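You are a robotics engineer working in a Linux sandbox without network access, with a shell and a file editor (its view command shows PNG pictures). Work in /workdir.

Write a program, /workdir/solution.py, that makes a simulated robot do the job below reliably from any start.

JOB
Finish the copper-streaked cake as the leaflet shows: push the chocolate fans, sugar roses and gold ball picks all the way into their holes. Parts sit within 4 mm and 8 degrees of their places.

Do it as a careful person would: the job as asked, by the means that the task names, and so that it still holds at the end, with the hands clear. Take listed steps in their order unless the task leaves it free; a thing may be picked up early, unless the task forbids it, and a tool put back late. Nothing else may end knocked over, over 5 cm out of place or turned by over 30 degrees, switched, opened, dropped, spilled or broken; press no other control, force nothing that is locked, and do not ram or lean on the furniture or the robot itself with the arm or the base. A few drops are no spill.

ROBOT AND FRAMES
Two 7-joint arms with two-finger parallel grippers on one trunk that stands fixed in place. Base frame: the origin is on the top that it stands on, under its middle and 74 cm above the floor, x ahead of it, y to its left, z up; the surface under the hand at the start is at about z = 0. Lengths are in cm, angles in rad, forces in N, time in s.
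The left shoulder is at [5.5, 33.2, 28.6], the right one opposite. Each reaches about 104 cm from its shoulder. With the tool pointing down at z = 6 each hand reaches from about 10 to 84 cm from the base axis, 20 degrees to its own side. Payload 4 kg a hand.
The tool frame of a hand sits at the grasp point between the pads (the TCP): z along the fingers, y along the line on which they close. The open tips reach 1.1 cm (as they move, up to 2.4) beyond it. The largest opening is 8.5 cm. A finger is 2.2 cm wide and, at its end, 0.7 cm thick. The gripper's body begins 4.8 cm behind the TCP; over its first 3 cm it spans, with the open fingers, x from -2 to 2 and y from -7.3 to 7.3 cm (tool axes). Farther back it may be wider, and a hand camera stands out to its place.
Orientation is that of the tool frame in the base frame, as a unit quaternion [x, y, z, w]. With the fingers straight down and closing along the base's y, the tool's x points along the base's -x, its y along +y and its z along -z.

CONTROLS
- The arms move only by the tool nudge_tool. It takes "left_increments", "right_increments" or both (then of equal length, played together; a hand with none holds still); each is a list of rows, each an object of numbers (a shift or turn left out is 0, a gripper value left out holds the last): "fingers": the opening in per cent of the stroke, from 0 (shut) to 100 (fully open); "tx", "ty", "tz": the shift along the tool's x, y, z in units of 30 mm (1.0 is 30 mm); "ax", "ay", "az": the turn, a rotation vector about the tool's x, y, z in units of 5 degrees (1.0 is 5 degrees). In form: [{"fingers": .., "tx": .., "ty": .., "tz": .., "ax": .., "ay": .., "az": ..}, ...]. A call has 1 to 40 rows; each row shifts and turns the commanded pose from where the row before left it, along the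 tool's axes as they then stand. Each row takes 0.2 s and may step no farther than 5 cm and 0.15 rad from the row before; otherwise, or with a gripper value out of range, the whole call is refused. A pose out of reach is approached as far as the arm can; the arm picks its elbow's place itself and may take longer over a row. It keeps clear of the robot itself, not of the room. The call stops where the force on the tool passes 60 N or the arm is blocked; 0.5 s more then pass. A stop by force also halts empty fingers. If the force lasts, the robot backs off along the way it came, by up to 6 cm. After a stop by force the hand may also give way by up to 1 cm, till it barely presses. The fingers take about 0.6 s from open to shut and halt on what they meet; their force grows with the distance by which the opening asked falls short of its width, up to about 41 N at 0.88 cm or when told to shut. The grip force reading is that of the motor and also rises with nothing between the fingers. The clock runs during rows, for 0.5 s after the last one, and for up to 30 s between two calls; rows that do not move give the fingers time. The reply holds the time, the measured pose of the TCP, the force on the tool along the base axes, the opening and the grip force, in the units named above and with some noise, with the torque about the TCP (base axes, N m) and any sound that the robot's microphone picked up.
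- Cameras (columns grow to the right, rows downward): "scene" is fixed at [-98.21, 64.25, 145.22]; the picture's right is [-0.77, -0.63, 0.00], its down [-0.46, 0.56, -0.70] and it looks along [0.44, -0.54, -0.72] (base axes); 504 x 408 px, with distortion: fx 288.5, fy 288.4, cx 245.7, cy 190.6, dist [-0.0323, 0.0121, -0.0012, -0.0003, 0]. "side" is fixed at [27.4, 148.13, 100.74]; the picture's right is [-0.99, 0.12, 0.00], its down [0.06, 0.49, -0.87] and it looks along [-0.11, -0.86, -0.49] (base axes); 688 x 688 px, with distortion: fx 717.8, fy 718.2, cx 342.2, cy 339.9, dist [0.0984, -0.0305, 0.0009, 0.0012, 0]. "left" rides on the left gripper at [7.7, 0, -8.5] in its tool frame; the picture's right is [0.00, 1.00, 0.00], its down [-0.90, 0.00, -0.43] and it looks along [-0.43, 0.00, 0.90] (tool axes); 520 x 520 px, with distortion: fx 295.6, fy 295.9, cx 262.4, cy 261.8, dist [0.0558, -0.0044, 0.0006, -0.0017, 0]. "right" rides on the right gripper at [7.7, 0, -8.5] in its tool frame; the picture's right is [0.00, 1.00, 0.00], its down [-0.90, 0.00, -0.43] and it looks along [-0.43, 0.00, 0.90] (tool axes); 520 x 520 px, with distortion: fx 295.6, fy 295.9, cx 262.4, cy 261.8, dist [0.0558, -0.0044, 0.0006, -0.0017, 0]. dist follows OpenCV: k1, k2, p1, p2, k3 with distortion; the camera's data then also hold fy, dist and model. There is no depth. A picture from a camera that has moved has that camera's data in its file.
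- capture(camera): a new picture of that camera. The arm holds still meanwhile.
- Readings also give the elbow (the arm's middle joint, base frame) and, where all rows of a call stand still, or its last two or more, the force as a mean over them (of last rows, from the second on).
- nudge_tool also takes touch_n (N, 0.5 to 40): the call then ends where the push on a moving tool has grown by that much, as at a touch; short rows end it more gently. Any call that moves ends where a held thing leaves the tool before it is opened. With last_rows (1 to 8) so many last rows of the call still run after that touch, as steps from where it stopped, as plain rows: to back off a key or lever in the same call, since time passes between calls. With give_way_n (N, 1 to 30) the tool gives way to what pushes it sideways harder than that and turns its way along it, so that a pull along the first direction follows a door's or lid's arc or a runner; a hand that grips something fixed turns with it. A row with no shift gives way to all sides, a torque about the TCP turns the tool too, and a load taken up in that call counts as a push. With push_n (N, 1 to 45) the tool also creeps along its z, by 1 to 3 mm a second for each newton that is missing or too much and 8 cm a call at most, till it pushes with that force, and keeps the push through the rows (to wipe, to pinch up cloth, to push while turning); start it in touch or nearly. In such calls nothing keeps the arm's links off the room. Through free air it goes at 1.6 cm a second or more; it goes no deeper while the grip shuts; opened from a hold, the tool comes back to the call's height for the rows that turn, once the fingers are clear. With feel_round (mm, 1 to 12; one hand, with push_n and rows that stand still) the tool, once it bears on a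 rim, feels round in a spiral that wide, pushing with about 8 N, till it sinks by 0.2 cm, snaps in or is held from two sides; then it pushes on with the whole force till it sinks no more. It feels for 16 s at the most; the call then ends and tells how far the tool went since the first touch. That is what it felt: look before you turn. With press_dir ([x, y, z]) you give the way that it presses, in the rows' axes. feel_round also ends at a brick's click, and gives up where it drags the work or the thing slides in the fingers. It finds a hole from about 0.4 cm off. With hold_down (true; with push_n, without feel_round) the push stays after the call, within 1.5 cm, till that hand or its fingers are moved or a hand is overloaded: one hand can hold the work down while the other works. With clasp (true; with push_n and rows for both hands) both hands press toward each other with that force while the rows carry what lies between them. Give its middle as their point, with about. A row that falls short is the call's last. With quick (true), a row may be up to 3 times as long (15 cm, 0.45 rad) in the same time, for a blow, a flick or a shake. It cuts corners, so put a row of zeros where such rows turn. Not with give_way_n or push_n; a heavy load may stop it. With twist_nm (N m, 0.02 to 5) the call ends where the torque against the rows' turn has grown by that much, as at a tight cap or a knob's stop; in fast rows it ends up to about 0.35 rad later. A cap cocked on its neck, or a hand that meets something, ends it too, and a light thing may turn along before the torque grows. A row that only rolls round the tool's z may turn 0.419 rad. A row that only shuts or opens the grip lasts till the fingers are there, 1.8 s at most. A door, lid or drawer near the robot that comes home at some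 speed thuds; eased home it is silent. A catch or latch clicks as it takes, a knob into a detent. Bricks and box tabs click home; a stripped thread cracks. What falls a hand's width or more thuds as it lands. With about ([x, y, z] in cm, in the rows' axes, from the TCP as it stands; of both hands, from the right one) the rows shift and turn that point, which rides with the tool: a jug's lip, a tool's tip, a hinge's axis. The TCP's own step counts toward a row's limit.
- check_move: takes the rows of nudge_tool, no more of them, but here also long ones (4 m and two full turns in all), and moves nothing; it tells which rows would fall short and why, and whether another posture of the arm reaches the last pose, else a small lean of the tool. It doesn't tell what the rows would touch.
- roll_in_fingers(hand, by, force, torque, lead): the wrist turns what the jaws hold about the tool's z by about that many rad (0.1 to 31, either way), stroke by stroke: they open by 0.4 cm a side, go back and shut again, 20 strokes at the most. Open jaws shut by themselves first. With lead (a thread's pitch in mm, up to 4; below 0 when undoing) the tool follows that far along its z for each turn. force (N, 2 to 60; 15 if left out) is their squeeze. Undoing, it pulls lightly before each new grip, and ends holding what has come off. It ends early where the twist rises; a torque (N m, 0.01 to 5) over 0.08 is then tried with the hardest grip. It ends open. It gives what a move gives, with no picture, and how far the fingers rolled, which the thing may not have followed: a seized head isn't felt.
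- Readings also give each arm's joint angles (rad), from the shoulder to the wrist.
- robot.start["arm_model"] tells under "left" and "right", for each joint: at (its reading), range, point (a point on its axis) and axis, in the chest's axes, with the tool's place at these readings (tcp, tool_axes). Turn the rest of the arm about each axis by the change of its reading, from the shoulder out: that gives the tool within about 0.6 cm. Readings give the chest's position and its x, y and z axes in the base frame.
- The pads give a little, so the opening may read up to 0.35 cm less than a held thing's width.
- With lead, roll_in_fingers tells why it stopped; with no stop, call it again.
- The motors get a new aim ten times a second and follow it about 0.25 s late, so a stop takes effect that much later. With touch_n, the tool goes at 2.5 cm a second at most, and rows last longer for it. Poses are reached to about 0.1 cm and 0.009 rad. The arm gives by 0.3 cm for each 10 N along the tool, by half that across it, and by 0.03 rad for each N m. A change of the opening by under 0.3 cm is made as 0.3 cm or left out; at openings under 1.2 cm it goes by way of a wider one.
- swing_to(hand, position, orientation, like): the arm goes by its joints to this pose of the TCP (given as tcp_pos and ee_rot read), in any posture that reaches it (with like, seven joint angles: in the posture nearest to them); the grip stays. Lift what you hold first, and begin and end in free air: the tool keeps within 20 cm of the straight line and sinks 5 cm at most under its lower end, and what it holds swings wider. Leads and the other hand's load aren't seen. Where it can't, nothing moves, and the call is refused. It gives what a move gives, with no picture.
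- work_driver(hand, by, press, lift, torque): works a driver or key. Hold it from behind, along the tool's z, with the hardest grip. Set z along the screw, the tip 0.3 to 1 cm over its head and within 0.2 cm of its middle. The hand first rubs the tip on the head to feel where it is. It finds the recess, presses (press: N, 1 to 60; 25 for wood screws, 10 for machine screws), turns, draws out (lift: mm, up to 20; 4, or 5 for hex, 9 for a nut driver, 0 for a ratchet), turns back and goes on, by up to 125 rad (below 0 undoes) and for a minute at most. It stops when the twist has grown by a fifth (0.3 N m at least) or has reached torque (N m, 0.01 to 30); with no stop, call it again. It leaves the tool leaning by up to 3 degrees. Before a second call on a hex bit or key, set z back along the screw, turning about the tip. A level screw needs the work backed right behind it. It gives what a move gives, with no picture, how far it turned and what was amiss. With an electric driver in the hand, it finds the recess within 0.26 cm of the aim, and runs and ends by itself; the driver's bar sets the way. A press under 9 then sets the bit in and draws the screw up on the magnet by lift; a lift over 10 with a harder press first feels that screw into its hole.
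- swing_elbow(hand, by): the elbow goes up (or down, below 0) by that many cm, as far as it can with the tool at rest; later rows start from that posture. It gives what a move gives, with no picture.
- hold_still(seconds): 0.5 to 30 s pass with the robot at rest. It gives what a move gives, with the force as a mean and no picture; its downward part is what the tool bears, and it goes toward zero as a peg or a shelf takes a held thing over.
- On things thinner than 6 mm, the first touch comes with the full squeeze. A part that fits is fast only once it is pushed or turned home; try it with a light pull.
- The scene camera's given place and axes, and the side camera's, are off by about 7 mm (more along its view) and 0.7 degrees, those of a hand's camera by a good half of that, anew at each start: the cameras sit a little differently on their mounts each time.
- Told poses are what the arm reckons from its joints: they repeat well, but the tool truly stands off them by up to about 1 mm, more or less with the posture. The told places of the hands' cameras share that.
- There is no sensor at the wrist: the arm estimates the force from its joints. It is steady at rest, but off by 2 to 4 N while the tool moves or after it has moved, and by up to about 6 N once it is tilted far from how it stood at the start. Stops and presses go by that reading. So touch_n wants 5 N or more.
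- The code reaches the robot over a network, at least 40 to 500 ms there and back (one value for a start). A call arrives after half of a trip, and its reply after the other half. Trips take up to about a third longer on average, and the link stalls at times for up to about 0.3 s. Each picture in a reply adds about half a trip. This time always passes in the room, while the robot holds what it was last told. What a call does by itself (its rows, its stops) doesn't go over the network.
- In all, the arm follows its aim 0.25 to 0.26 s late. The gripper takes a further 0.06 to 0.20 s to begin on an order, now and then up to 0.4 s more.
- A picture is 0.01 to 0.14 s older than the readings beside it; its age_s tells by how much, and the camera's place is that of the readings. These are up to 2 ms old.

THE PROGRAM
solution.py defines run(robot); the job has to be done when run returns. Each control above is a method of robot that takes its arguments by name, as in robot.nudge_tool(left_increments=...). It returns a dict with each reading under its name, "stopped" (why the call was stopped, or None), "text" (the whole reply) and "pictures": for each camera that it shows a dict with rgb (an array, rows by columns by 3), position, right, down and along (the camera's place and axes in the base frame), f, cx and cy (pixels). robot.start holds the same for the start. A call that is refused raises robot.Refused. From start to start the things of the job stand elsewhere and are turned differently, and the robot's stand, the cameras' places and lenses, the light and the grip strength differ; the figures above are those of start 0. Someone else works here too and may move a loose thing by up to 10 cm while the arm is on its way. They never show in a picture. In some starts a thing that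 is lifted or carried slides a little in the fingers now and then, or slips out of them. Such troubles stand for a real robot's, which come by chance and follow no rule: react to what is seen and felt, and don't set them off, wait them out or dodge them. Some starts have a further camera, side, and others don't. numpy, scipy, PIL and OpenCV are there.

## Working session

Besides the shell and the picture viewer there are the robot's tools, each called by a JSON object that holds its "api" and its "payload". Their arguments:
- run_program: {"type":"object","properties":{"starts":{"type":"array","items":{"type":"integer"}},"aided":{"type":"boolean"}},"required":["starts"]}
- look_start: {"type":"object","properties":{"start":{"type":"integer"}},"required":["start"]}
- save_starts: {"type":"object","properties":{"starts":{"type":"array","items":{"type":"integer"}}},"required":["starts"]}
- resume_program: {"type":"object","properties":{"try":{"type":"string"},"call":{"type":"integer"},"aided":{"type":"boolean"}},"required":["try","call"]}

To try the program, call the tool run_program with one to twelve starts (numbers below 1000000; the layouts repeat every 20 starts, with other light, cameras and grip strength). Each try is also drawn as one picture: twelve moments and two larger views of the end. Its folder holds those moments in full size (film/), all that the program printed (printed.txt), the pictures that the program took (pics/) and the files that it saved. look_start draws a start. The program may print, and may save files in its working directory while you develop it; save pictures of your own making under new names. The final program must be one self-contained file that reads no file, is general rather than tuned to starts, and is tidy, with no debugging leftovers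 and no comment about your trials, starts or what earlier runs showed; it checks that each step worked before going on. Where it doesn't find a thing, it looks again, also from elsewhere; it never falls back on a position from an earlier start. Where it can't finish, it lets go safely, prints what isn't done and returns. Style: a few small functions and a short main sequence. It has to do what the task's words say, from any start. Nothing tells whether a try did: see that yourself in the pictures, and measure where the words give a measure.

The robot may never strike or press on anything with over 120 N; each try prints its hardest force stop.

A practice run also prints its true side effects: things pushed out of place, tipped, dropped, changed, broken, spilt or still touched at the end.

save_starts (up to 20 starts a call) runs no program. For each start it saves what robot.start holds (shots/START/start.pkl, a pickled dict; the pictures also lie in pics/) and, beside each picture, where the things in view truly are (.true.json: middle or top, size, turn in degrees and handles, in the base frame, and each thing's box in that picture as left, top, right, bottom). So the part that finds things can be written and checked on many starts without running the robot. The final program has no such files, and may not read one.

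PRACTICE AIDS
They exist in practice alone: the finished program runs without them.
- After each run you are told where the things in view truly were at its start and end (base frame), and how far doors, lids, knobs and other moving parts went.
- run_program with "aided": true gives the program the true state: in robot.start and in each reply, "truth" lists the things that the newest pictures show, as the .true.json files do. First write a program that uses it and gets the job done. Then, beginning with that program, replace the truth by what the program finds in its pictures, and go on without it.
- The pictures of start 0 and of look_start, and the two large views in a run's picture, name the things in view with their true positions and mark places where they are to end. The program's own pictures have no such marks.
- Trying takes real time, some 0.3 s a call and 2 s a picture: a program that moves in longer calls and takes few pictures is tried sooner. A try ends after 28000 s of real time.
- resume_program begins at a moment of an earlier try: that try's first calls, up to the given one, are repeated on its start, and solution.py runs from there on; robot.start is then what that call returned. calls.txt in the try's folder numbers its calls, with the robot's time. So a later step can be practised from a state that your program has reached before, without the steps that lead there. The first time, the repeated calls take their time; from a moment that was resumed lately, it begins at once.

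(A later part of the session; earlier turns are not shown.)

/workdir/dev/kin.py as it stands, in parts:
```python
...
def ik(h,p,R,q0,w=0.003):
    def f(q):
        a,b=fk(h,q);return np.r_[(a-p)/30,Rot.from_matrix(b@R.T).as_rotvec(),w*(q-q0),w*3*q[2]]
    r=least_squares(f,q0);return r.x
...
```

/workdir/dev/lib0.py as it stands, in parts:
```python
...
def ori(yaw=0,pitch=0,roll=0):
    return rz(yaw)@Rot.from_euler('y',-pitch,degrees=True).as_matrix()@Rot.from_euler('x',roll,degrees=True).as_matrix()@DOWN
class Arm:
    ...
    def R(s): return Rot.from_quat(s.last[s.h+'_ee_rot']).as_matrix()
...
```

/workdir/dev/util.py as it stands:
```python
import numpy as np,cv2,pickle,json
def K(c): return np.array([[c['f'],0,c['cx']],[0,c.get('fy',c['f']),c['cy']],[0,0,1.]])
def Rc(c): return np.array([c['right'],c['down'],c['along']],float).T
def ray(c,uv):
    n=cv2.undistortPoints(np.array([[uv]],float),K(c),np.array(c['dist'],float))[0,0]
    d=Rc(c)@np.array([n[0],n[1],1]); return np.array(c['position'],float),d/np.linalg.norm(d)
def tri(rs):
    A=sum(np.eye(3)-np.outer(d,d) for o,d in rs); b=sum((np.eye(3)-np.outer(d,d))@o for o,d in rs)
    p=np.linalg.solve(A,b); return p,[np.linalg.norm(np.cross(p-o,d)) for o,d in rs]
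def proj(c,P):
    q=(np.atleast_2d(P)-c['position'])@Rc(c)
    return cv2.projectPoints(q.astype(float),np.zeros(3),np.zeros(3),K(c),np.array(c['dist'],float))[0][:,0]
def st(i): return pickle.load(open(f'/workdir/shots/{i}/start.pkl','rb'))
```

View /tmp/a.png

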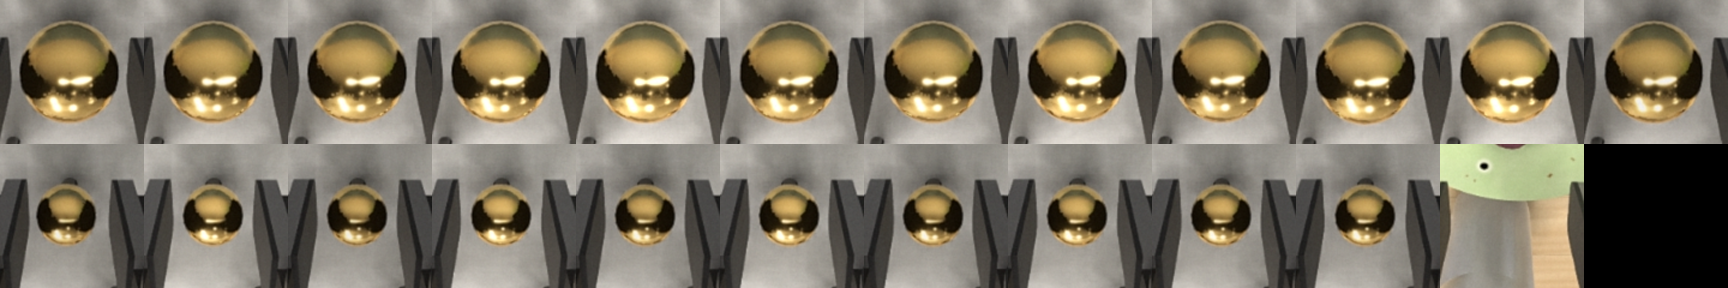

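```bash
cd /workdir && cat > dev/clear.py <<'E'
import sys; sys.path.insert(0,'/workdir/dev')
from kin import *
np.set_printoptions(precision=2,suppress=True,linewidth=170)
def gripper(w):
    P=[]
    for h in np.arange(0,9,0.2):
        out=np.interp(h,[0,1.2,1.4,3.75,5.1,8.5],[0.8,0.8,1.5,2.2,3.05,6.3-w/2]);hw=np.interp(h,[0,1.3,3.7,4.5],[1.1,1.1,1.35,1.95])
        for x in np.linspace(-hw,hw,7):
            for y in np.linspace(w/2,w/2+out,5): P+=[(x,y,2.4-h),(x,-y,2.4-h)]
    return np.array(P)
H=[('fan',5.8,3.3,118),('fan',5.8,-3.3,62),('L',1.2,6.8),('L',1.2,-2.3),('R',1.0,2.3),('R',-3.8,5.8),('R',0.6,-6.9),('S',-3.8,0.8),('S',-4,-5.4),('S',-7.4,2.6)]
W=dict(fan=.4,L=3.2,R=3.3,S=2.0);CL=dict(fan=2.6,L=0.8,R=0.6,S=0.45)
def dist(P,h):
    q=P-[h[1],h[2],0]
    if h[0] in 'LS': r=W[h[0]]/2;return np.linalg.norm(q-[0,0,r+.1],axis=1)-r
    if h[0]=='R': return np.hypot(np.maximum(np.hypot(q[:,0],q[:,1])-1.7,0),np.maximum(q[:,2]-2.3,0))
    a=np.radians(h[3]);F=np.array([(s*np.cos(a),s*np.sin(a),z) for z in np.arange(0.5,5.3,0.2) for s in np.linspace(-1,1,21)*np.interp(z,[0.5,4.4,5.3],[0.8,2.9,0.8])])
    from scipy.spatial import cKDTree
    return cKDTree(F).query(q)[0]-0.2
ys=np.arange(-270,-89,15);print(' '*18,ys)
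for i,h in enumerate(H):
    for mode in (0,1):
        others=H[:i] if mode==0 else H[:i]+H[i+1:]
        if not others: continue
        G=gripper(W[h[0]]+0.6);row=[]
        for y in ys:
            P=G@ori(y).T+[h[1],h[2],2.4+CL[h[0]]];row.append(min(dist(P,o).min() for o in others))
        print(str(h).ljust(22),np.array(row))
for be in (20,30):
  for psi in (-45,-30,30,45):
    for th in (60,90,120):
        a=np.radians(th);n=np.array([np.cos(a),np.sin(a),0]);R=Rot.from_rotvec(-n*np.radians(psi)).as_matrix()@ori(th,-(90-be))
        p=np.array([29.2,30,11])+n*12.8;w=p-31*R[:,2];ph=np.arctan2(w[1]-33,w[0]-6)
        q=ik('left',p,R,np.array([-ph,0.8,0,2,0,1,-2.5 if psi>0 else 2.5]));print(be,psi,th,q,'x',R[:,0])
E
python3 dev/clear.py
```

```text
                   [-270 -255 -240 -225 -210 -195 -180 -165 -150 -135 -120 -105  -90]
('fan', 5.8, 3.3, 118) [1.83 1.92 1.71 1.55 1.55 1.66 1.72 1.92 1.83 1.63 1.53 1.6  1.83]
('fan', 5.8, -3.3, 62) [2.73 2.25 1.8  1.63 1.83 1.92 1.72 1.66 1.96 2.49 2.85 2.95 2.73]
('fan', 5.8, -3.3, 62) [1.82 1.6  1.54 1.63 1.83 1.92 1.72 1.66 1.56 1.56 1.73 1.92 1.82]
('L', 1.2, 6.8)        [-0.1   0.28  0.85  1.27  1.84  2.22  1.6   1.07  0.2  -0.09 -0.09 -0.1  -0.1 ]
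('L', 1.2, 6.8)        [-0.1   0.    0.    0.2   0.    0.    0.    0.    0.   -0.09 -0.09 -0.1  -0.1 ]
('L', 1.2, -2.3)       [-0.09 -0.08  0.43  1.33  1.56  1.85  1.44  0.63 -0.07 -0.1  -0.09 -0.1  -0.09]
('L', 1.2, -2.3)       [-0.09 -0.08  0.43  0.04  0.    0.    0.    0.   -0.07 -0.1  -0.09 -0.1  -0.09]
('R', 1.0, 2.3)        [-0.08 -0.1  -0.1  -0.09 -0.45 -0.6  -0.49 -0.67 -0.37  0.42  0.45 -0.09 -0.08]
('R', 1.0, 2.3)        [-0.08 -0.1  -0.1  -0.09 -0.45 -0.6  -0.49 -0.67 -0.37  0.42  0.45 -0.09 -0.08]
('R', -3.8, 5.8)       [-0.02  0.06 -0.1   0.32  1.14  1.87  1.95  1.09  0.55  0.61  0.65  0.03 -0.02]
('R', -3.8, 5.8)       [-0.02  0.06 -0.1   0.32  0.49  0.66  0.79  0.66  0.55  0.61  0.65  0.03 -0.02]
('R', 0.6, -6.9)       [-0.1  -0.09 -0.1  -0.05 -0.49 -0.41 -0.4  -0.49  0.15  0.98  1.04  0.42 -0.1 ]
('R', 0.6, -6.9)       [-0.1  -0.09 -0.1  -0.05 -0.49 -0.41 -0.4  -0.49  0.15  0.65  0.57  0.42 -0.1 ]
('S', -3.8, 0.8)       [0.21 0.38 0.27 0.23 0.25 0.22 0.35 0.22 0.25 0.74 0.88 0.32 0.21]
('S', -3.8, 0.8)       [0.21 0.38 0.27 0.23 0.25 0.22 0.35 0.22 0.25 0.28 0.44 0.32 0.21]
('S', -4, -5.4)        [0.02 0.17 0.75 1.4  1.41 1.82 1.74 1.19 0.48 0.04 0.12 0.22 0.02]
('S', -4, -5.4)        [0.02 0.17 0.75 1.4  1.41 1.82 1.74 1.19 0.48 0.04 0.12 0.22 0.02]
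('S', -7.4, 2.6)       [0.3  0.01 0.11 0.19 0.   0.16 0.75 1.   0.45 0.28 0.44 0.37 0.3 ]
('S', -7.4, 2.6)       [0.3  0.01 0.11 0.19 0.   0.16 0.75 1.   0.45 0.28 0.44 0.37 0.3 ]
20 -45 60 [-0.53  1.21 -0.    1.27 -0.28  1.96  2.15] x [ 0.4  -0.63  0.66]
20 -45 90 [-0.91  1.1  -0.01  1.65 -0.4   1.68  2.16] x [ 0.66 -0.34  0.66]
20 -45 120 [-1.36  1.04 -0.02  2.05 -0.49  1.37  2.29] x [0.75 0.04 0.66]
20 -30 60 [-0.57  1.16 -0.02  1.33 -0.3   1.88  2.39] x [ 0.24 -0.53  0.81]
20 -30 90 [-0.96  1.05 -0.03  1.71 -0.42  1.61  2.41] x [ 0.47 -0.34  0.81]
20 -30 120 [-1.41  0.99 -0.03  2.11 -0.51  1.29  2.54] x [ 0.58 -0.06  0.81]
20 30 60 [-0.75  1.11 -0.02  1.51 -0.46  1.73 -2.84] x [-0.58 -0.06  0.81]
20 30 90 [-1.16  1.02 -0.03  1.9  -0.57  1.45 -2.74] x [-0.47 -0.34  0.81]
20 30 120 [-1.67  1.   -0.03  2.29 -0.64  1.13 -2.52] x [-0.24 -0.53  0.81]
20 45 60 [-0.8   1.14 -0.04  1.52 -0.49  1.74 -2.59] x [-0.75  0.04  0.66]
20 45 90 [-1.22  1.05 -0.05  1.92 -0.6   1.45 -2.46] x [-0.66 -0.34  0.66]
20 45 120 [-1.76  1.06 -0.05  2.3  -0.65  1.12 -2.23] x [-0.4  -0.63  0.66]
30 -45 60 [-0.46  1.14  0.01  1.3  -0.2   1.9   2.15] x [ 0.28 -0.74  0.61]
30 -45 90 [-0.82  1.03 -0.    1.65 -0.34  1.64  2.13] x [ 0.61 -0.5   0.61]
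30 -45 120 [-1.24  0.95 -0.01  2.04 -0.45  1.34  2.21] x [ 0.78 -0.13  0.61]
30 -30 60 [-0.51  1.07 -0.01  1.39 -0.23  1.79  2.38] x [ 0.12 -0.65  0.75]
30 -30 90 [-0.88  0.96 -0.02  1.74 -0.37  1.53  2.37] x [ 0.43 -0.5   0.75]
30 -30 120 [-1.31  0.88 -0.02  2.13 -0.48  1.23  2.47] x [ 0.62 -0.22  0.75]
30 30 60 [-0.78  0.99 -0.02  1.64 -0.49  1.56 -2.83] x [-0.63 -0.22  0.75]
30 30 90 [-1.19  0.89 -0.02  2.03 -0.62  1.29 -2.71] x [-0.43 -0.5   0.75]
30 30 120 [-1.72  0.88 -0.03  2.42 -0.72  0.99 -2.46] x [-0.12 -0.65  0.75]
30 45 60 [-0.86  1.03 -0.04  1.66 -0.54  1.57 -2.56] x [-0.78 -0.13  0.61]
30 45 90 [-1.28  0.95 -0.05  2.05 -0.66  1.29 -2.41] x [-0.61 -0.5   0.61]
30 45 120 [-1.85  0.98 -0.05  2.43 -0.74  0.98 -2.13] x [-0.28 -0.74  0.61]
```

```bash
cd /workdir && cat > dev/lib1.py <<'E'
import numpy as np, pickle, json, cv2
from scipy.spatial.transform import Rotation as Rot
DOWN=np.diag([-1.,1,-1]);Z=np.array([0,0,1.])
def rot(v): return Rot.from_rotvec(v).as_matrix()
def ori(yaw=0,pitch=0,roll=0):
    return Rot.from_euler('ZYX',[yaw,-pitch,roll],degrees=True).as_matrix()@DOWN
def align(a,b):
    c=np.cross(a,b);s=np.linalg.norm(c)
    return c/s*np.arctan2(s,a@b) if s>1e-9 else np.zeros(3)
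class Arm:
    def __init__(s,robot,hand):
        s.r=robot;s.h=hand;s.last=robot.start;s.log=[];s.base=np.array(robot.start['arm_model'][hand]['point'][0]);s.hook=None
    @property
    def p(s): return np.array(s.last[s.h+'_tcp_pos'])
    @property
    def R(s): return Rot.from_quat(s.last[s.h+'_ee_rot']).as_matrix()
    def split(s,p,R):
        tilt=align(-Z,R[:,2]);V=rot(-tilt)@R;w=p-31*R[:,2]-s.base
        phi=np.arctan2(w[1],w[0]);yaw=np.arctan2(-V[1,0],-V[0,0])
        return np.r_[p,tilt,phi-(phi-yaw)%(2*np.pi)]
    def rows(s,poses,step=4.0,turn=0.13):
        out=[];p0,R0=s.p,s.R;a=s.split(p0,R0)
        for p,R in poses:
            b=s.split(np.array(p,float),R)
            n=int(max(1,np.ceil(np.linalg.norm((b-a)[:3])/step),np.ceil((np.linalg.norm((b-a)[3:6])+abs(b[6]-a[6]))/turn)))
            for i in range(1,n+1):
                c=a+(b-a)*i/n;p1=c[:3];R1=rot(c[3:6])@ori(np.degrees(c[6]))
                v=np.r_[R0.T@(p1-p0)/3,np.degrees(Rot.from_matrix(R0.T@R1).as_rotvec())/5]
                out.append(dict(zip(('tx','ty','tz','ax','ay','az'),map(float,v))));p0,R0=p1,R1
            a=b
        return out
    def call(s,rows,**kw):
        s.last=s.r.nudge_tool(**{s.h+'_increments':rows},**kw)
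        e=[l for l in s.last['text'].split('\n') if not l.startswith(('left','right','time','chest'))]
        if e or s.last['stopped']: print('  !!',s.last['time'],s.last['stopped'],e)
        if s.hook: s.hook()
        return s.last
    def path(s,poses,step=4.0,fingers=None,**kw):
        rows=s.rows(poses,step);p,R=poses[-1]
        if fingers is not None: rows[0]['fingers']=fingers/8.5*100
        for i in range(0,len(rows),40): s.call(rows[i:i+40],**kw)
        e=s.p-p;a=np.degrees(Rot.from_matrix(s.R@R.T).as_rotvec())
        if np.linalg.norm(e)>0.25 or np.linalg.norm(a)>1.2: print('  ?? go',np.round(p,2),'err',e.round(2),a.round(1),'q',s.last[s.h+'_joint angles'])
    def go(s,p,R=None,**kw): s.path([(np.array(p,float),s.R if R is None else R)],**kw)
    def snap(s,name=None):
        r=s.r.capture(camera=s.h); c=r['pictures'][s.h]; s.log.append((name,c,{k:v for k,v in s.last.items() if k!='pictures'}))
        return c
    def save(s): pickle.dump(s.log,open(f'{s.h}_log.pkl','wb'))
    def view(s,target,yaw,pitch=0,roll=0,dist=22,ang=11):
        R=ori(yaw,pitch,roll);a=np.radians(ang)
        cam=np.array(target,float)-dist*(R@np.array([-np.sin(a),0,np.cos(a)]))
        return cam-R@np.array([7.68,0,-8.45]),R
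    def grip(s,w):
        s.call([{'fingers':float(w/8.5*100)},{},{}]);return s.last[s.h+'_width'],s.last[s.h+'_grasp_force']
E
cat dev/lib1.py > solution.py; cat >> solution.py <<'E'
K=dict(fan=dict(w=0.4,ask=0,L=5.3+0.6,back=0.6),L=dict(w=3.2,ask=2.75,L=4.3,back=0.8),S=dict(w=2.0,ask=1.58,L=3.7,back=0.55),R=dict(w=3.3,ask=2.7,L=3.9,back=0.7))
JOBS=[('fan',(24.1,7,5.3),(5.8,3.3),-270,-242),('fan',(24.1,-2,5.3),(5.8,-3.3),-270,-298),('L',(23.9,65.1,4.3),(1.2,6.8),-180,-195),('L',(24,58.1,4.3),(1.2,-2.3),-180,-195),
 ('R',(18.4,9.5,3.9),(1.0,2.3),-127,-127),('R',(18.6,2.6,3.9),(-3.8,5.8),-187,-187),('R',(18.6,-4.4,3.9),(0.6,-6.9),-127,-127),
 ('S',(23.9,51,3.7),(-3.8,0.8),-180,-125),('S',(18.5,60.7,3.7),(-4,-5.4),-180,-190),('S',(18.5,66.5,3.7),(-7.4,2.6),-180,-168),
 ('S',(18.5,54.9,3.7),(158,9.9),-135,None),('S',(18.5,49.1,3.7),(204,12.3),-135,None)]
def thing(L,name): return [t for t in L.last['truth'] if name in t['name']][0]
def near(L,p):
    T=[t for t in L.last['truth'] if 'size' in t and 'cake' not in t['name'] and 'turnt' not in t['name']]
    return min(T,key=lambda t:np.linalg.norm(np.array(t['centre'])-p))
def turn(L,a0,a1):
    C=np.array(thing(L,'platter')['centre'])
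    def rim(th,z):
        a=np.radians(th);Rm=ori(th-180,20)
        return np.array([C[0]+12.3*np.cos(a),C[1]+12.3*np.sin(a),z])-2.4*Rm[:,2],Rm
    L.path([(np.r_[L.p[:2],28],L.R),rim(a0,25),rim(a0,5.5)],fingers=0);L.go(*rim(a0,3.9),step=0.2,touch_n=6)
    L.path([rim(t,4.2+0.3) for t in np.linspace(a0,a1,18)[1:]],push_n=10)
    L.path([rim(a1,8),rim(a1,25)])
def run(robot):
    R=Arm(robot,'right');L=Arm(robot,'left')
    R.go([30,-25,28],ori(0,0))
    L.go([24,58,30],ori(-90,0))
    for n,(k,src,hole,y0,y1) in enumerate(JOBS):
        if n==10: turn(L,85,0)
        P=K[k];t=near(L,np.array(src));c=np.array(t['centre'])
        if np.linalg.norm(c-src)>0.3: print('MOVED',k,src,c)
        head=np.array([c[0],c[1],1.35+P['L']]);R0=ori(y0,15 if y1 is None else 0)
        g=np.array([0.3 if y1 is None else 0,0,2.4-P['back']]);p0=head-R0@g
        L.path([(np.r_[L.p[:2],27],L.R),(np.r_[p0[:2],27],R0),(p0+4*Z,R0)],fingers=P['w']+1.4);L.go(p0,R0,step=1)
        print(n,k,L.grip(P['ask']),end=' ')
        def rel():
            t=near(L,L.p+3*L.R[:,2]);print((L.R.T@(t['centre']-L.p)).round(1),t['tilt'],end=' ')
        rel();L.hook=rel
        L.go(p0+3*Z,R0,step=1)
        ck=thing(L,'streaked');C=np.array(ck['centre']);cy=ck['yaw']+90
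        if y1 is not None:
            h=np.r_[C[:2],16.5]+rot(Z*np.radians(cy))@np.r_[hole,0];nrm=Z;R1=ori(y1+cy)
            p1=h+nrm*(P['L']-2.6)-R1@g
            L.go(np.r_[p0[:2],30 if n<2 else 29],R0);L.go(np.r_[p1[:2],30 if n<2 else 29],R1)
        else:
            th=hole[0]+cy;a=np.radians(th);nrm=np.array([np.cos(a),np.sin(a),0]);h=np.r_[C[:2],hole[1]]+10*nrm
            R1=rot(nrm*np.radians(35))@ori(th,-75);p1=h+nrm*(P['L']-2.6)-R1@g
            L.go(np.r_[p0[:2],18]+[4,4,0],R0);L.go(p1+nrm*7+6*Z,R1)
        L.go(p1+3.2*nrm,R1);L.go(p1-0.15*nrm,R1,step=0.3)
        L.hook=None;print('F',L.last['left_wrist_force']);L.grip(P['w']+0.5)
        L.go(p1+5*nrm,R1,step=1.5);t=near(L,h);print('   end',(t['centre']-h).round(2),t['tilt'],t['yaw'],t['foot_top_z'],thing(L,'streaked')['centre'],thing(L,'platter')['now'])
        if y1 is None: L.go(p1+nrm*9+8*Z,R1);L.go([30,55,27],ori(-200))
    turn(L,0,85)
E
```

```text
(no output)
```

{"api": "run_program", "payload": {"starts": [1], "aided": true}}

```text
start 1: the program ran to its end; ended at 313 s after 134 calls; force stops 0; side effects: none; picture: runs/008_start1/film.png
truly, at the start (base frame, cm): copper-streaked cake middle [29.2, 30.0, 10.4], turned -90.0 degrees; copper chocolate fan middle [24.1, 7.0, 5.3], turned -90.0 degrees; copper chocolate fan middle [24.1, -2.0, 5.3], turned -90.0 degrees; large gold ball pick middle [23.9, 65.1, 4.3], turned -90.0 degrees; large gold ball pick middle [24.0, 58.1, 4.3], turned -90.0 degrees; white sugar rose middle [18.4, 9.5, 3.9], turned -90.0 degrees; pink sugar rose middle [18.6, 2.6, 3.9], turned -90.0 degrees; pink sugar rose middle [18.6, -4.4, 3.9], turned -90.0 degrees; small gold ball pick middle [23.9, 51.0, 3.7], turned -90.0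 degrees; small gold ball pick middle [18.5, 49.1, 3.7], turned -90.0 degrees; small gold ball pick middle [18.5, 54.9, 3.7], turned -90.0 degrees; small gold ball pick middle [18.5, 60.7, 3.7], turned -90.0 degrees; small gold ball pick middle [18.5, 66.5, 3.7], turned -90.0 degrees; cake topper leaflet middle [60.8, -3.7, 13.3], turned -90.0 degrees; low turntable platter middle [29.2, 30.0, 3.7], turned to -0.0 degrees (shut 0.0, open 360.0); low turntable middle [29.2, 30.0, 2.1], turned -90.0 degrees
truly, at the end (base frame, cm): copper-streaked cake middle [29.2, 30.0, 10.1], turned -86.0 degrees; copper chocolate fan middle [34.7, 33.7, 17.4], turned -57.0 degrees; copper chocolate fan middle [35.3, 27.1, 17.4], turned -113.0 degrees; large gold ball pick middle [29.9, 36.9, 16.4], turned -100.0 degrees; large gold ball pick middle [30.7, 27.8, 16.4], turned -100.0 degrees; white sugar rose middle [29.4, 31.6, 17.5], turned -63.0 degrees; pink sugar rose middle [25.0, 35.5, 16.0], turned -82.0 degrees; pink sugar rose middle [30.4, 23.2, 16.0], turned -83.0 degrees; small gold ball pick middle [25.4, 30.4, 15.8], turned -32.0 degrees; small gold ball pick middle [4.4, 54.5, 0.7], turned -144.0 degrees; small gold ball pick middle [33.0, 48.9, 1.7], turned 49.0 degrees; small gold ball pick middle [25.7, 24.3, 15.8], turned -100.0 degrees; small gold ball pick middle [21.6, 32.0, 15.8], turned -72.0 degrees; low turntable platter middle [29.2, 30.0, 3.7], turned to 4.6 degrees (shut 0.0, open 360.0); low turntable middle [29.2, 30.0, 2.1], turned -90.0 degrees; cake topper board middle [31.7, 30.0, 1.7], turned -90.0 degrees
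truly, parts that move: low turntable platter turns from 0 (shut) to 360 (open) degrees: -0 at the start, -85.1 to 4.6 on the way, 4.6 at the end
-0.34 -0.09 -0.21] [-0.2  0.1  0.3] q [-1.091, 0.417, 0.178, 2.096, -0.12, 0.641, 1.344]
9 S (1.87, 9.6) [-0.   0.   3.3] 2 [0.  0.  3.2] 1 [-0.   0.   3.3] 2 [0.  0.  3.3] 2 [0.  0.  3.3] 2 [-0.  -0.   3.2] 2 F [0.0, -1.1, 0.6]
   end [ 0.   0.  -0.7] 2 -78.0 [13.5, 18.2] [29.2, 30.0, 10.1] 0.6
  !! 234.4 stopped in row 9 (left hand): the force on the tool changed by as much as was asked; the commanded pose now lies on the row's line, as far along as the tool got ["stopped in row 9 (left hand): the force on the tool changed by as much as was asked; the commanded pose now lies on the row's line, as far along as the tool got"]
  ?? go [30.34 43.07  6.16] err [ 0.02 -0.02  0.54] [ 0.  -0.1  0.2] q [-0.942, 0.555, -0.339, 2.234, -0.148, 0.613, -0.724]
  ?? go [42.32 30.   27.26] err [-0.15  0.01 -0.44] [0.2 0.2 0.2] q [-0.316, 0.497, -0.593, 1.484, 0.18, 1.583, -0.297]
10 S (1.91, 7.4) [0.5 0.1 3.2] 2 [0.5 0.  3.2] 2 [0.5 0.1 3.2] 2 [0.5 0.  3.1] 91 [0.5 0.1 3.2] 91 [-0.1  0.3  1.8] 86   ?? go [33.05 42.22 10.05] err [ 0.07  0.35 -0.02] [ 0.5 -0.   0.2] q [-1.161, 1.388, -0.805, 1.421, 0.052, 1.719, 1.723]
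F [1.1, 6.8, 0.3]
  ?? go [34.56 47.15 10.05] err [-0.15 -0.33 -0.01] [ 0.   0.  -0.1] q [-1.145, 1.421, -0.792, 1.244, 0.066, 1.869, 1.747]
   end [-1.52 -1.86  5.9 ] 3 -158.0 [13.4, 18.2] [29.2, 30.0, 10.1] -80.5
  ?? go [35.73 50.97 18.05] err [-0.04 -0.04  0.08] [ 0.7 -0.9  1.5] q [-1.127, 1.272, -0.717, 1.131, -0.066, 2.047, 1.772]
  ?? go [30. 55. 27.] err [ 0.23  0.37 -0.01] [-0.8  0.6 -1.4] q [-1.258, 0.148, -0.574, 1.852, 0.082, 1.185, 1.03]
11 S (1.87, 8.3) [0.6 0.  3.2] 2 [0.5 0.1 3.2] 2 [0.5 0.1 3.2] 2 [ 0.6 -0.   3.2] 89 [ 0.6 -0.   3.1] 88 [-0.1 -0.   0.7] 86   ?? go [22.31 40.81 12.45] err [-0.08  0.23  0.06] [ 0.6 -0.   0. ] q [-2.0, 1.234, -0.749, 2.108, -0.086, 1.121, 1.812]
F [0.1, 6.2, -1.8]
   end [-0.45 -5.39  3.5 ] 3 175.0 [13.4, 18.2] [29.2, 29.9, 10.1] -80.8
  !! 306.8 stopped in row 8 (left hand): the force on the tool changed by as much as was asked; the commanded pose now lies on the row's line, as far along as the tool got ["stopped in row 8 (left hand): the force on the tool changed by as much as was asked; the commanded pose now lies on the row's line, as far along as the tool got"]
  ?? go [42.32 30.    6.16] err [-0.01  0.01  0.55] [ 0.  -0.1  0.2] q [-0.374, 0.846, -0.705, 1.744, 0.482, 1.115, -0.543]
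  ?? go [30.34 43.07 27.26] err [-0.06 -0.09 -0.39] [ 0.3 -0.2  0.3] q [-1.203, 0.141, -0.581, 1.927, -0.19, 1.323, -0.801]
```

```bash
cd /workdir; d=$(ls -d runs/* | tail -1); cat $d/printed.txt | cut -c1-260 | head -14
```

```text
  ?? go [24.1   7.   13.05] err [ 0.26 -0.04  0.11] [ 0.1 -0.2 -0. ] q [0.449, 0.377, -0.646, 2.159, 0.354, 0.707, 0.237]
0 fan (0.4, 31.0) [-0.   0.   3.8] 1 [0.  0.1 3.8] 1 [-0.   0.1  3.7] 0 [0.  0.1 3.8] 0 [0.  0.1 3.7] 0 [-0.  -0.   3.8] 0 F [0.5, 1.2, 3.8]
   end [0.  0.  1.3] 0 -62.0 [13.9, 21.7] [29.2, 30.0, 10.4] 0.0
  ?? go [24.1  -2.   13.05] err [-0.25 -0.13  0.14] [-0.2  0.4 -0.2] q [0.627, 0.525, -0.651, 1.927, 0.414, 0.826, 0.075]
1 fan (0.4, 31.0) [0.1 0.  3.7] 0 [0.1 0.  3.6] 1 [0.1 0.  3.7] 0 [0.2 0.  3.6] 0 [0.1 0.  3.7] 0 [ 0.2 -0.1  3.6] 0 F [0.3, 0.3, 0.2]
   end [ 0.  -0.1  1.3] 0 -118.0 [13.9, 21.7] [29.2, 30.0, 10.4] -0.6
  ?? go [24.   65.1  11.25] err [ 0.   -0.1  -0.37] [-0.6  0.1 -0. ] q [-0.974, 0.436, 0.122, 2.051, -0.087, 0.67, 1.152]
2 L (3.1, 5.9) [-0.2 -0.   3. ] 1 [-0.1 -0.   3. ] 1 [-0.1  0.   3. ] 1 [-0.1  0.   3. ] 2 [-0.1  0.1  3. ] 1 [-0.1  0.   3. ] 1 F [0.1, 1.4, 1.6]
   end [-0.02  0.02  0.3 ] 2 -106.0 [13.9, 19.8] [29.2, 30.0, 10.4] -0.6
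3 L (3.02, 6.7) [-0.   0.1  3. ] 2 [0.1 0.  3. ] 2 [0.  0.  2.9] 1 [0.  0.1 2.9] 2   ?? go [30.36 27.68 29.  ] err [-0.22  0.02  0.14] [-0.3  0.4 -0.3] q [-0.454, -0.122, -0.569, 2.004, -0.077, 1.248, 0.197]
[-0.   0.1  2.9] 2 [0.  0.  2.9] 1 F [-0.7, 0.9, 2.4]
   end [0.04 0.02 0.3 ] 2 -106.0 [13.8, 19.8] [29.2, 30.0, 10.4] -0.6
4 R (3.28, 16.8) [-0.  0.  3.] 2 [0.  0.1 3. ] 2 [-0.  0.  3.] 1 [0.  0.1 3. ] 2 [-0.   0.1  3. ] 3 [-0.   0.2  2.6] 7   ?? go [30.24 32.28 19.35] err [0.02 0.05 0.38] [0.  0.3 0.1] q [-0.581, 0.023, -0.607, 2.241, 0.017, 0.885, -0.946]
F [-1.0, -0.1, 9.5]
```

```bash
cd /workdir; ls; ls dev runs; cat dev/lib1.py; cat dev/cal.py; cat dev/util.py
```

```text
dev
pics
runs
shots
solution.py
start0
dev:
cal.py
clear.py
kin.py
lib0.py
lib1.py
mont.py
util.py

runs:
003_start0
004_start0
005_start0
006_start0
007_start0
008_start1
import numpy as np, pickle, json, cv2
from scipy.spatial.transform import Rotation as Rot
DOWN=np.diag([-1.,1,-1]);Z=np.array([0,0,1.])
def rot(v): return Rot.from_rotvec(v).as_matrix()
def ori(yaw=0,pitch=0,roll=0):
    return Rot.from_euler('ZYX',[yaw,-pitch,roll],degrees=True).as_matrix()@DOWN
def align(a,b):
    c=np.cross(a,b);s=np.linalg.norm(c)
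    return c/s*np.arctan2(s,a@b) if s>1e-9 else np.zeros(3)
class Arm:
    def __init__(s,robot,hand):
        s.r=robot;s.h=hand;s.last=robot.start;s.log=[];s.base=np.array(robot.start['arm_model'][hand]['point'][0]);s.hook=None
    @property
    def p(s): return np.array(s.last[s.h+'_tcp_pos'])
    @property
    def R(s): return Rot.from_quat(s.last[s.h+'_ee_rot']).as_matrix()
    def split(s,p,R):
        tilt=align(-Z,R[:,2]);V=rot(-tilt)@R;w=p-31*R[:,2]-s.base
        phi=np.arctan2(w[1],w[0]);yaw=np.arctan2(-V[1,0],-V[0,0])
        return np.r_[p,tilt,phi-(phi-yaw)%(2*np.pi)]
    def rows(s,poses,step=4.0,turn=0.13):
        out=[];p0,R0=s.p,s.R;a=s.split(p0,R0)
        for p,R in poses:
            b=s.split(np.array(p,float),R)
            n=int(max(1,np.ceil(np.linalg.norm((b-a)[:3])/step),np.ceil((np.linalg.norm((b-a)[3:6])+abs(b[6]-a[6]))/turn)))
            for i in range(1,n+1):
                c=a+(b-a)*i/n;p1=c[:3];R1=rot(c[3:6])@ori(np.degrees(c[6]))
                v=np.r_[R0.T@(p1-p0)/3,np.degrees(Rot.from_matrix(R0.T@R1).as_rotvec())/5]
                out.append(dict(zip(('tx','ty','tz','ax','ay','az'),map(float,v))));p0,R0=p1,R1
            a=b
        return out
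    def call(s,rows,**kw):
        s.last=s.r.nudge_tool(**{s.h+'_increments':rows},**kw)
        e=[l for l in s.last['text'].split('\n') if not l.startswith(('left','right','time','chest'))]
        if e or s.last['stopped']: print('  !!',s.last['time'],s.last['stopped'],e)
        if s.hook: s.hook()
        return s.last
    def path(s,poses,step=4.0,fingers=None,**kw):
        rows=s.rows(poses,step);p,R=poses[-1]
        if fingers is not None: rows[0]['fingers']=fingers/8.5*100
        for i in range(0,len(rows),40): s.call(rows[i:i+40],**kw)
        e=s.p-p;a=np.degrees(Rot.from_matrix(s.R@R.T).as_rotvec())
        if np.linalg.norm(e)>0.25 or np.linalg.norm(a)>1.2: print('  ?? go',np.round(p,2),'err',e.round(2),a.round(1),'q',s.last[s.h+'_joint angles'])
    def go(s,p,R=None,**kw): s.path([(np.array(p,float),s.R if R is None else R)],**kw)
    def snap(s,name=None):
        r=s.r.capture(camera=s.h); c=r['pictures'][s.h]; s.log.append((name,c,{k:v for k,v in s.last.items() if k!='pictures'}))
        return c
    def save(s): pickle.dump(s.log,open(f'{s.h}_log.pkl','wb'))
    def view(s,target,yaw,pitch=0,roll=0,dist=22,ang=11):
        R=ori(yaw,pitch,roll);a=np.radians(ang)
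        cam=np.array(target,float)-dist*(R@np.array([-np.sin(a),0,np.cos(a)]))
        return cam-R@np.array([7.68,0,-8.45]),R
    def grip(s,w):
        s.call([{'fingers':float(w/8.5*100)},{},{}]);return s.last[s.h+'_width'],s.last[s.h+'_grasp_force']
import sys; sys.path.insert(0,'/workdir/dev')
from util import *
from lib0 import Rot
from scipy.optimize import least_squares
from scipy import ndimage as ni
np.set_printoptions(precision=3,suppress=True,linewidth=150)
def holes(c):
    im=c['rgb'].astype(np.float32);g=im[...,1]
    bg=cv2.morphologyEx(cv2.GaussianBlur(g,(0,0),1),cv2.MORPH_CLOSE,np.ones((25,25)))
    d=g/np.maximum(bg,1)
    lab,n=ni.label(d<0.5);out=[]
    for i,sl in enumerate(ni.find_objects(lab)):
        m=lab==i+1
        if m.sum()<12 or m.sum()>500 or d[m].min()>0.22: continue
        ring=ni.binary_dilation(m,iterations=8)&~ni.binary_dilation(m,iterations=5)
        r=im[ring];gr=((r[:,1]>r[:,2]*1.1)&(r[:,1]>r[:,0]*0.98)&(r[:,1]>0.6*np.median(r[:,1]))).mean()
        if gr<0.9: continue
        mm=ni.binary_dilation(m,iterations=2)
        if mm[0].any() or mm[-1].any() or mm[:,0].any() or mm[:,-1].any(): continue
        w=np.clip((0.75-d)/0.5,0,1)*mm
        v,u=ni.center_of_mass(w);out.append((u,v,w.sum()))
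    return np.array(out)
CT=np.array([7.68,0,-8.45]);a=np.radians(25.48)
CR=np.array([[0,1,0],[-np.cos(a),0,-np.sin(a)],[-np.sin(a),0,np.cos(a)]]).T
def fix(c,x):
    R=Rc(c);T=R@CR.T;R2=T@Rot.from_rotvec(x[3:6]).as_matrix()@CR
    return dict(c,position=c['position']+T@x[:3],right=R2[:,0],down=R2[:,1],along=R2[:,2])
def onz(c,uv,z):
    o,d=ray(c,uv);return o+d*(z-o[2])/d[2]
def bundle(cs,verbose=True):
    obs=[];P=[]
    for k,c in enumerate(cs):
        for u,v,w in holes(c):
            p=onz(c,(u,v),16.5)
            j=[i for i,q in enumerate(P) if np.linalg.norm(p-q)<2]
            if not j: P.append(p);j=[len(P)-1]
            obs.append((k,j[0],u,v,w))
    P=np.array(P)
    def f(x):
        Q=np.c_[x[7:].reshape(-1,2),np.full(len(P),x[6])];cc=[fix(c,x) for c in cs]
        return np.concatenate([proj(cc[k],Q[j])[0]-(u,v) for k,j,u,v,w in obs])
    r=least_squares(f,np.r_[np.zeros(6),16.5,P[:,:2].ravel()])
    e=r.fun.reshape(-1,2)
    if verbose:
        print('n',len(obs),'rms',e.std(),'mount',r.x[:3],np.degrees(r.x[3:6]),'z',r.x[6])
        ks=np.array([o[0] for o in obs])
        for k in range(len(cs)): print(k,(ks==k).sum(),e[ks==k].mean(0),e[ks==k].std(0))
        Q=r.x[7:].reshape(-1,2);print(Q[np.lexsort((Q[:,1],np.round(Q[:,0]/3)))])
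    return r.x
if __name__=='__main__':
    L=pickle.load(open(sys.argv[1],'rb'))
    bundle([c for n,c,r in L if n=='cal'])
import numpy as np,cv2,pickle,json
def K(c): return np.array([[c['f'],0,c['cx']],[0,c.get('fy',c['f']),c['cy']],[0,0,1.]])
def Rc(c): return np.array([c['right'],c['down'],c['along']],float).T
def ray(c,uv):
    n=cv2.undistortPoints(np.array([[uv]],float),K(c),np.array(c['dist'],float))[0,0]
    d=Rc(c)@np.array([n[0],n[1],1]); return np.array(c['position'],float),d/np.linalg.norm(d)
def tri(rs):
    A=sum(np.eye(3)-np.outer(d,d) for o,d in rs); b=sum((np.eye(3)-np.outer(d,d))@o for o,d in rs)
    p=np.linalg.solve(A,b); return p,[np.linalg.norm(np.cross(p-o,d)) for o,d in rs]
def proj(c,P):
    q=(np.atleast_2d(P)-c['position'])@Rc(c)
    return cv2.projectPoints(q.astype(float),np.zeros(3),np.zeros(3),K(c),np.array(c['dist'],float))[0][:,0]
def st(i): return pickle.load(open(f'/workdir/shots/{i}/start.pkl','rb'))
```

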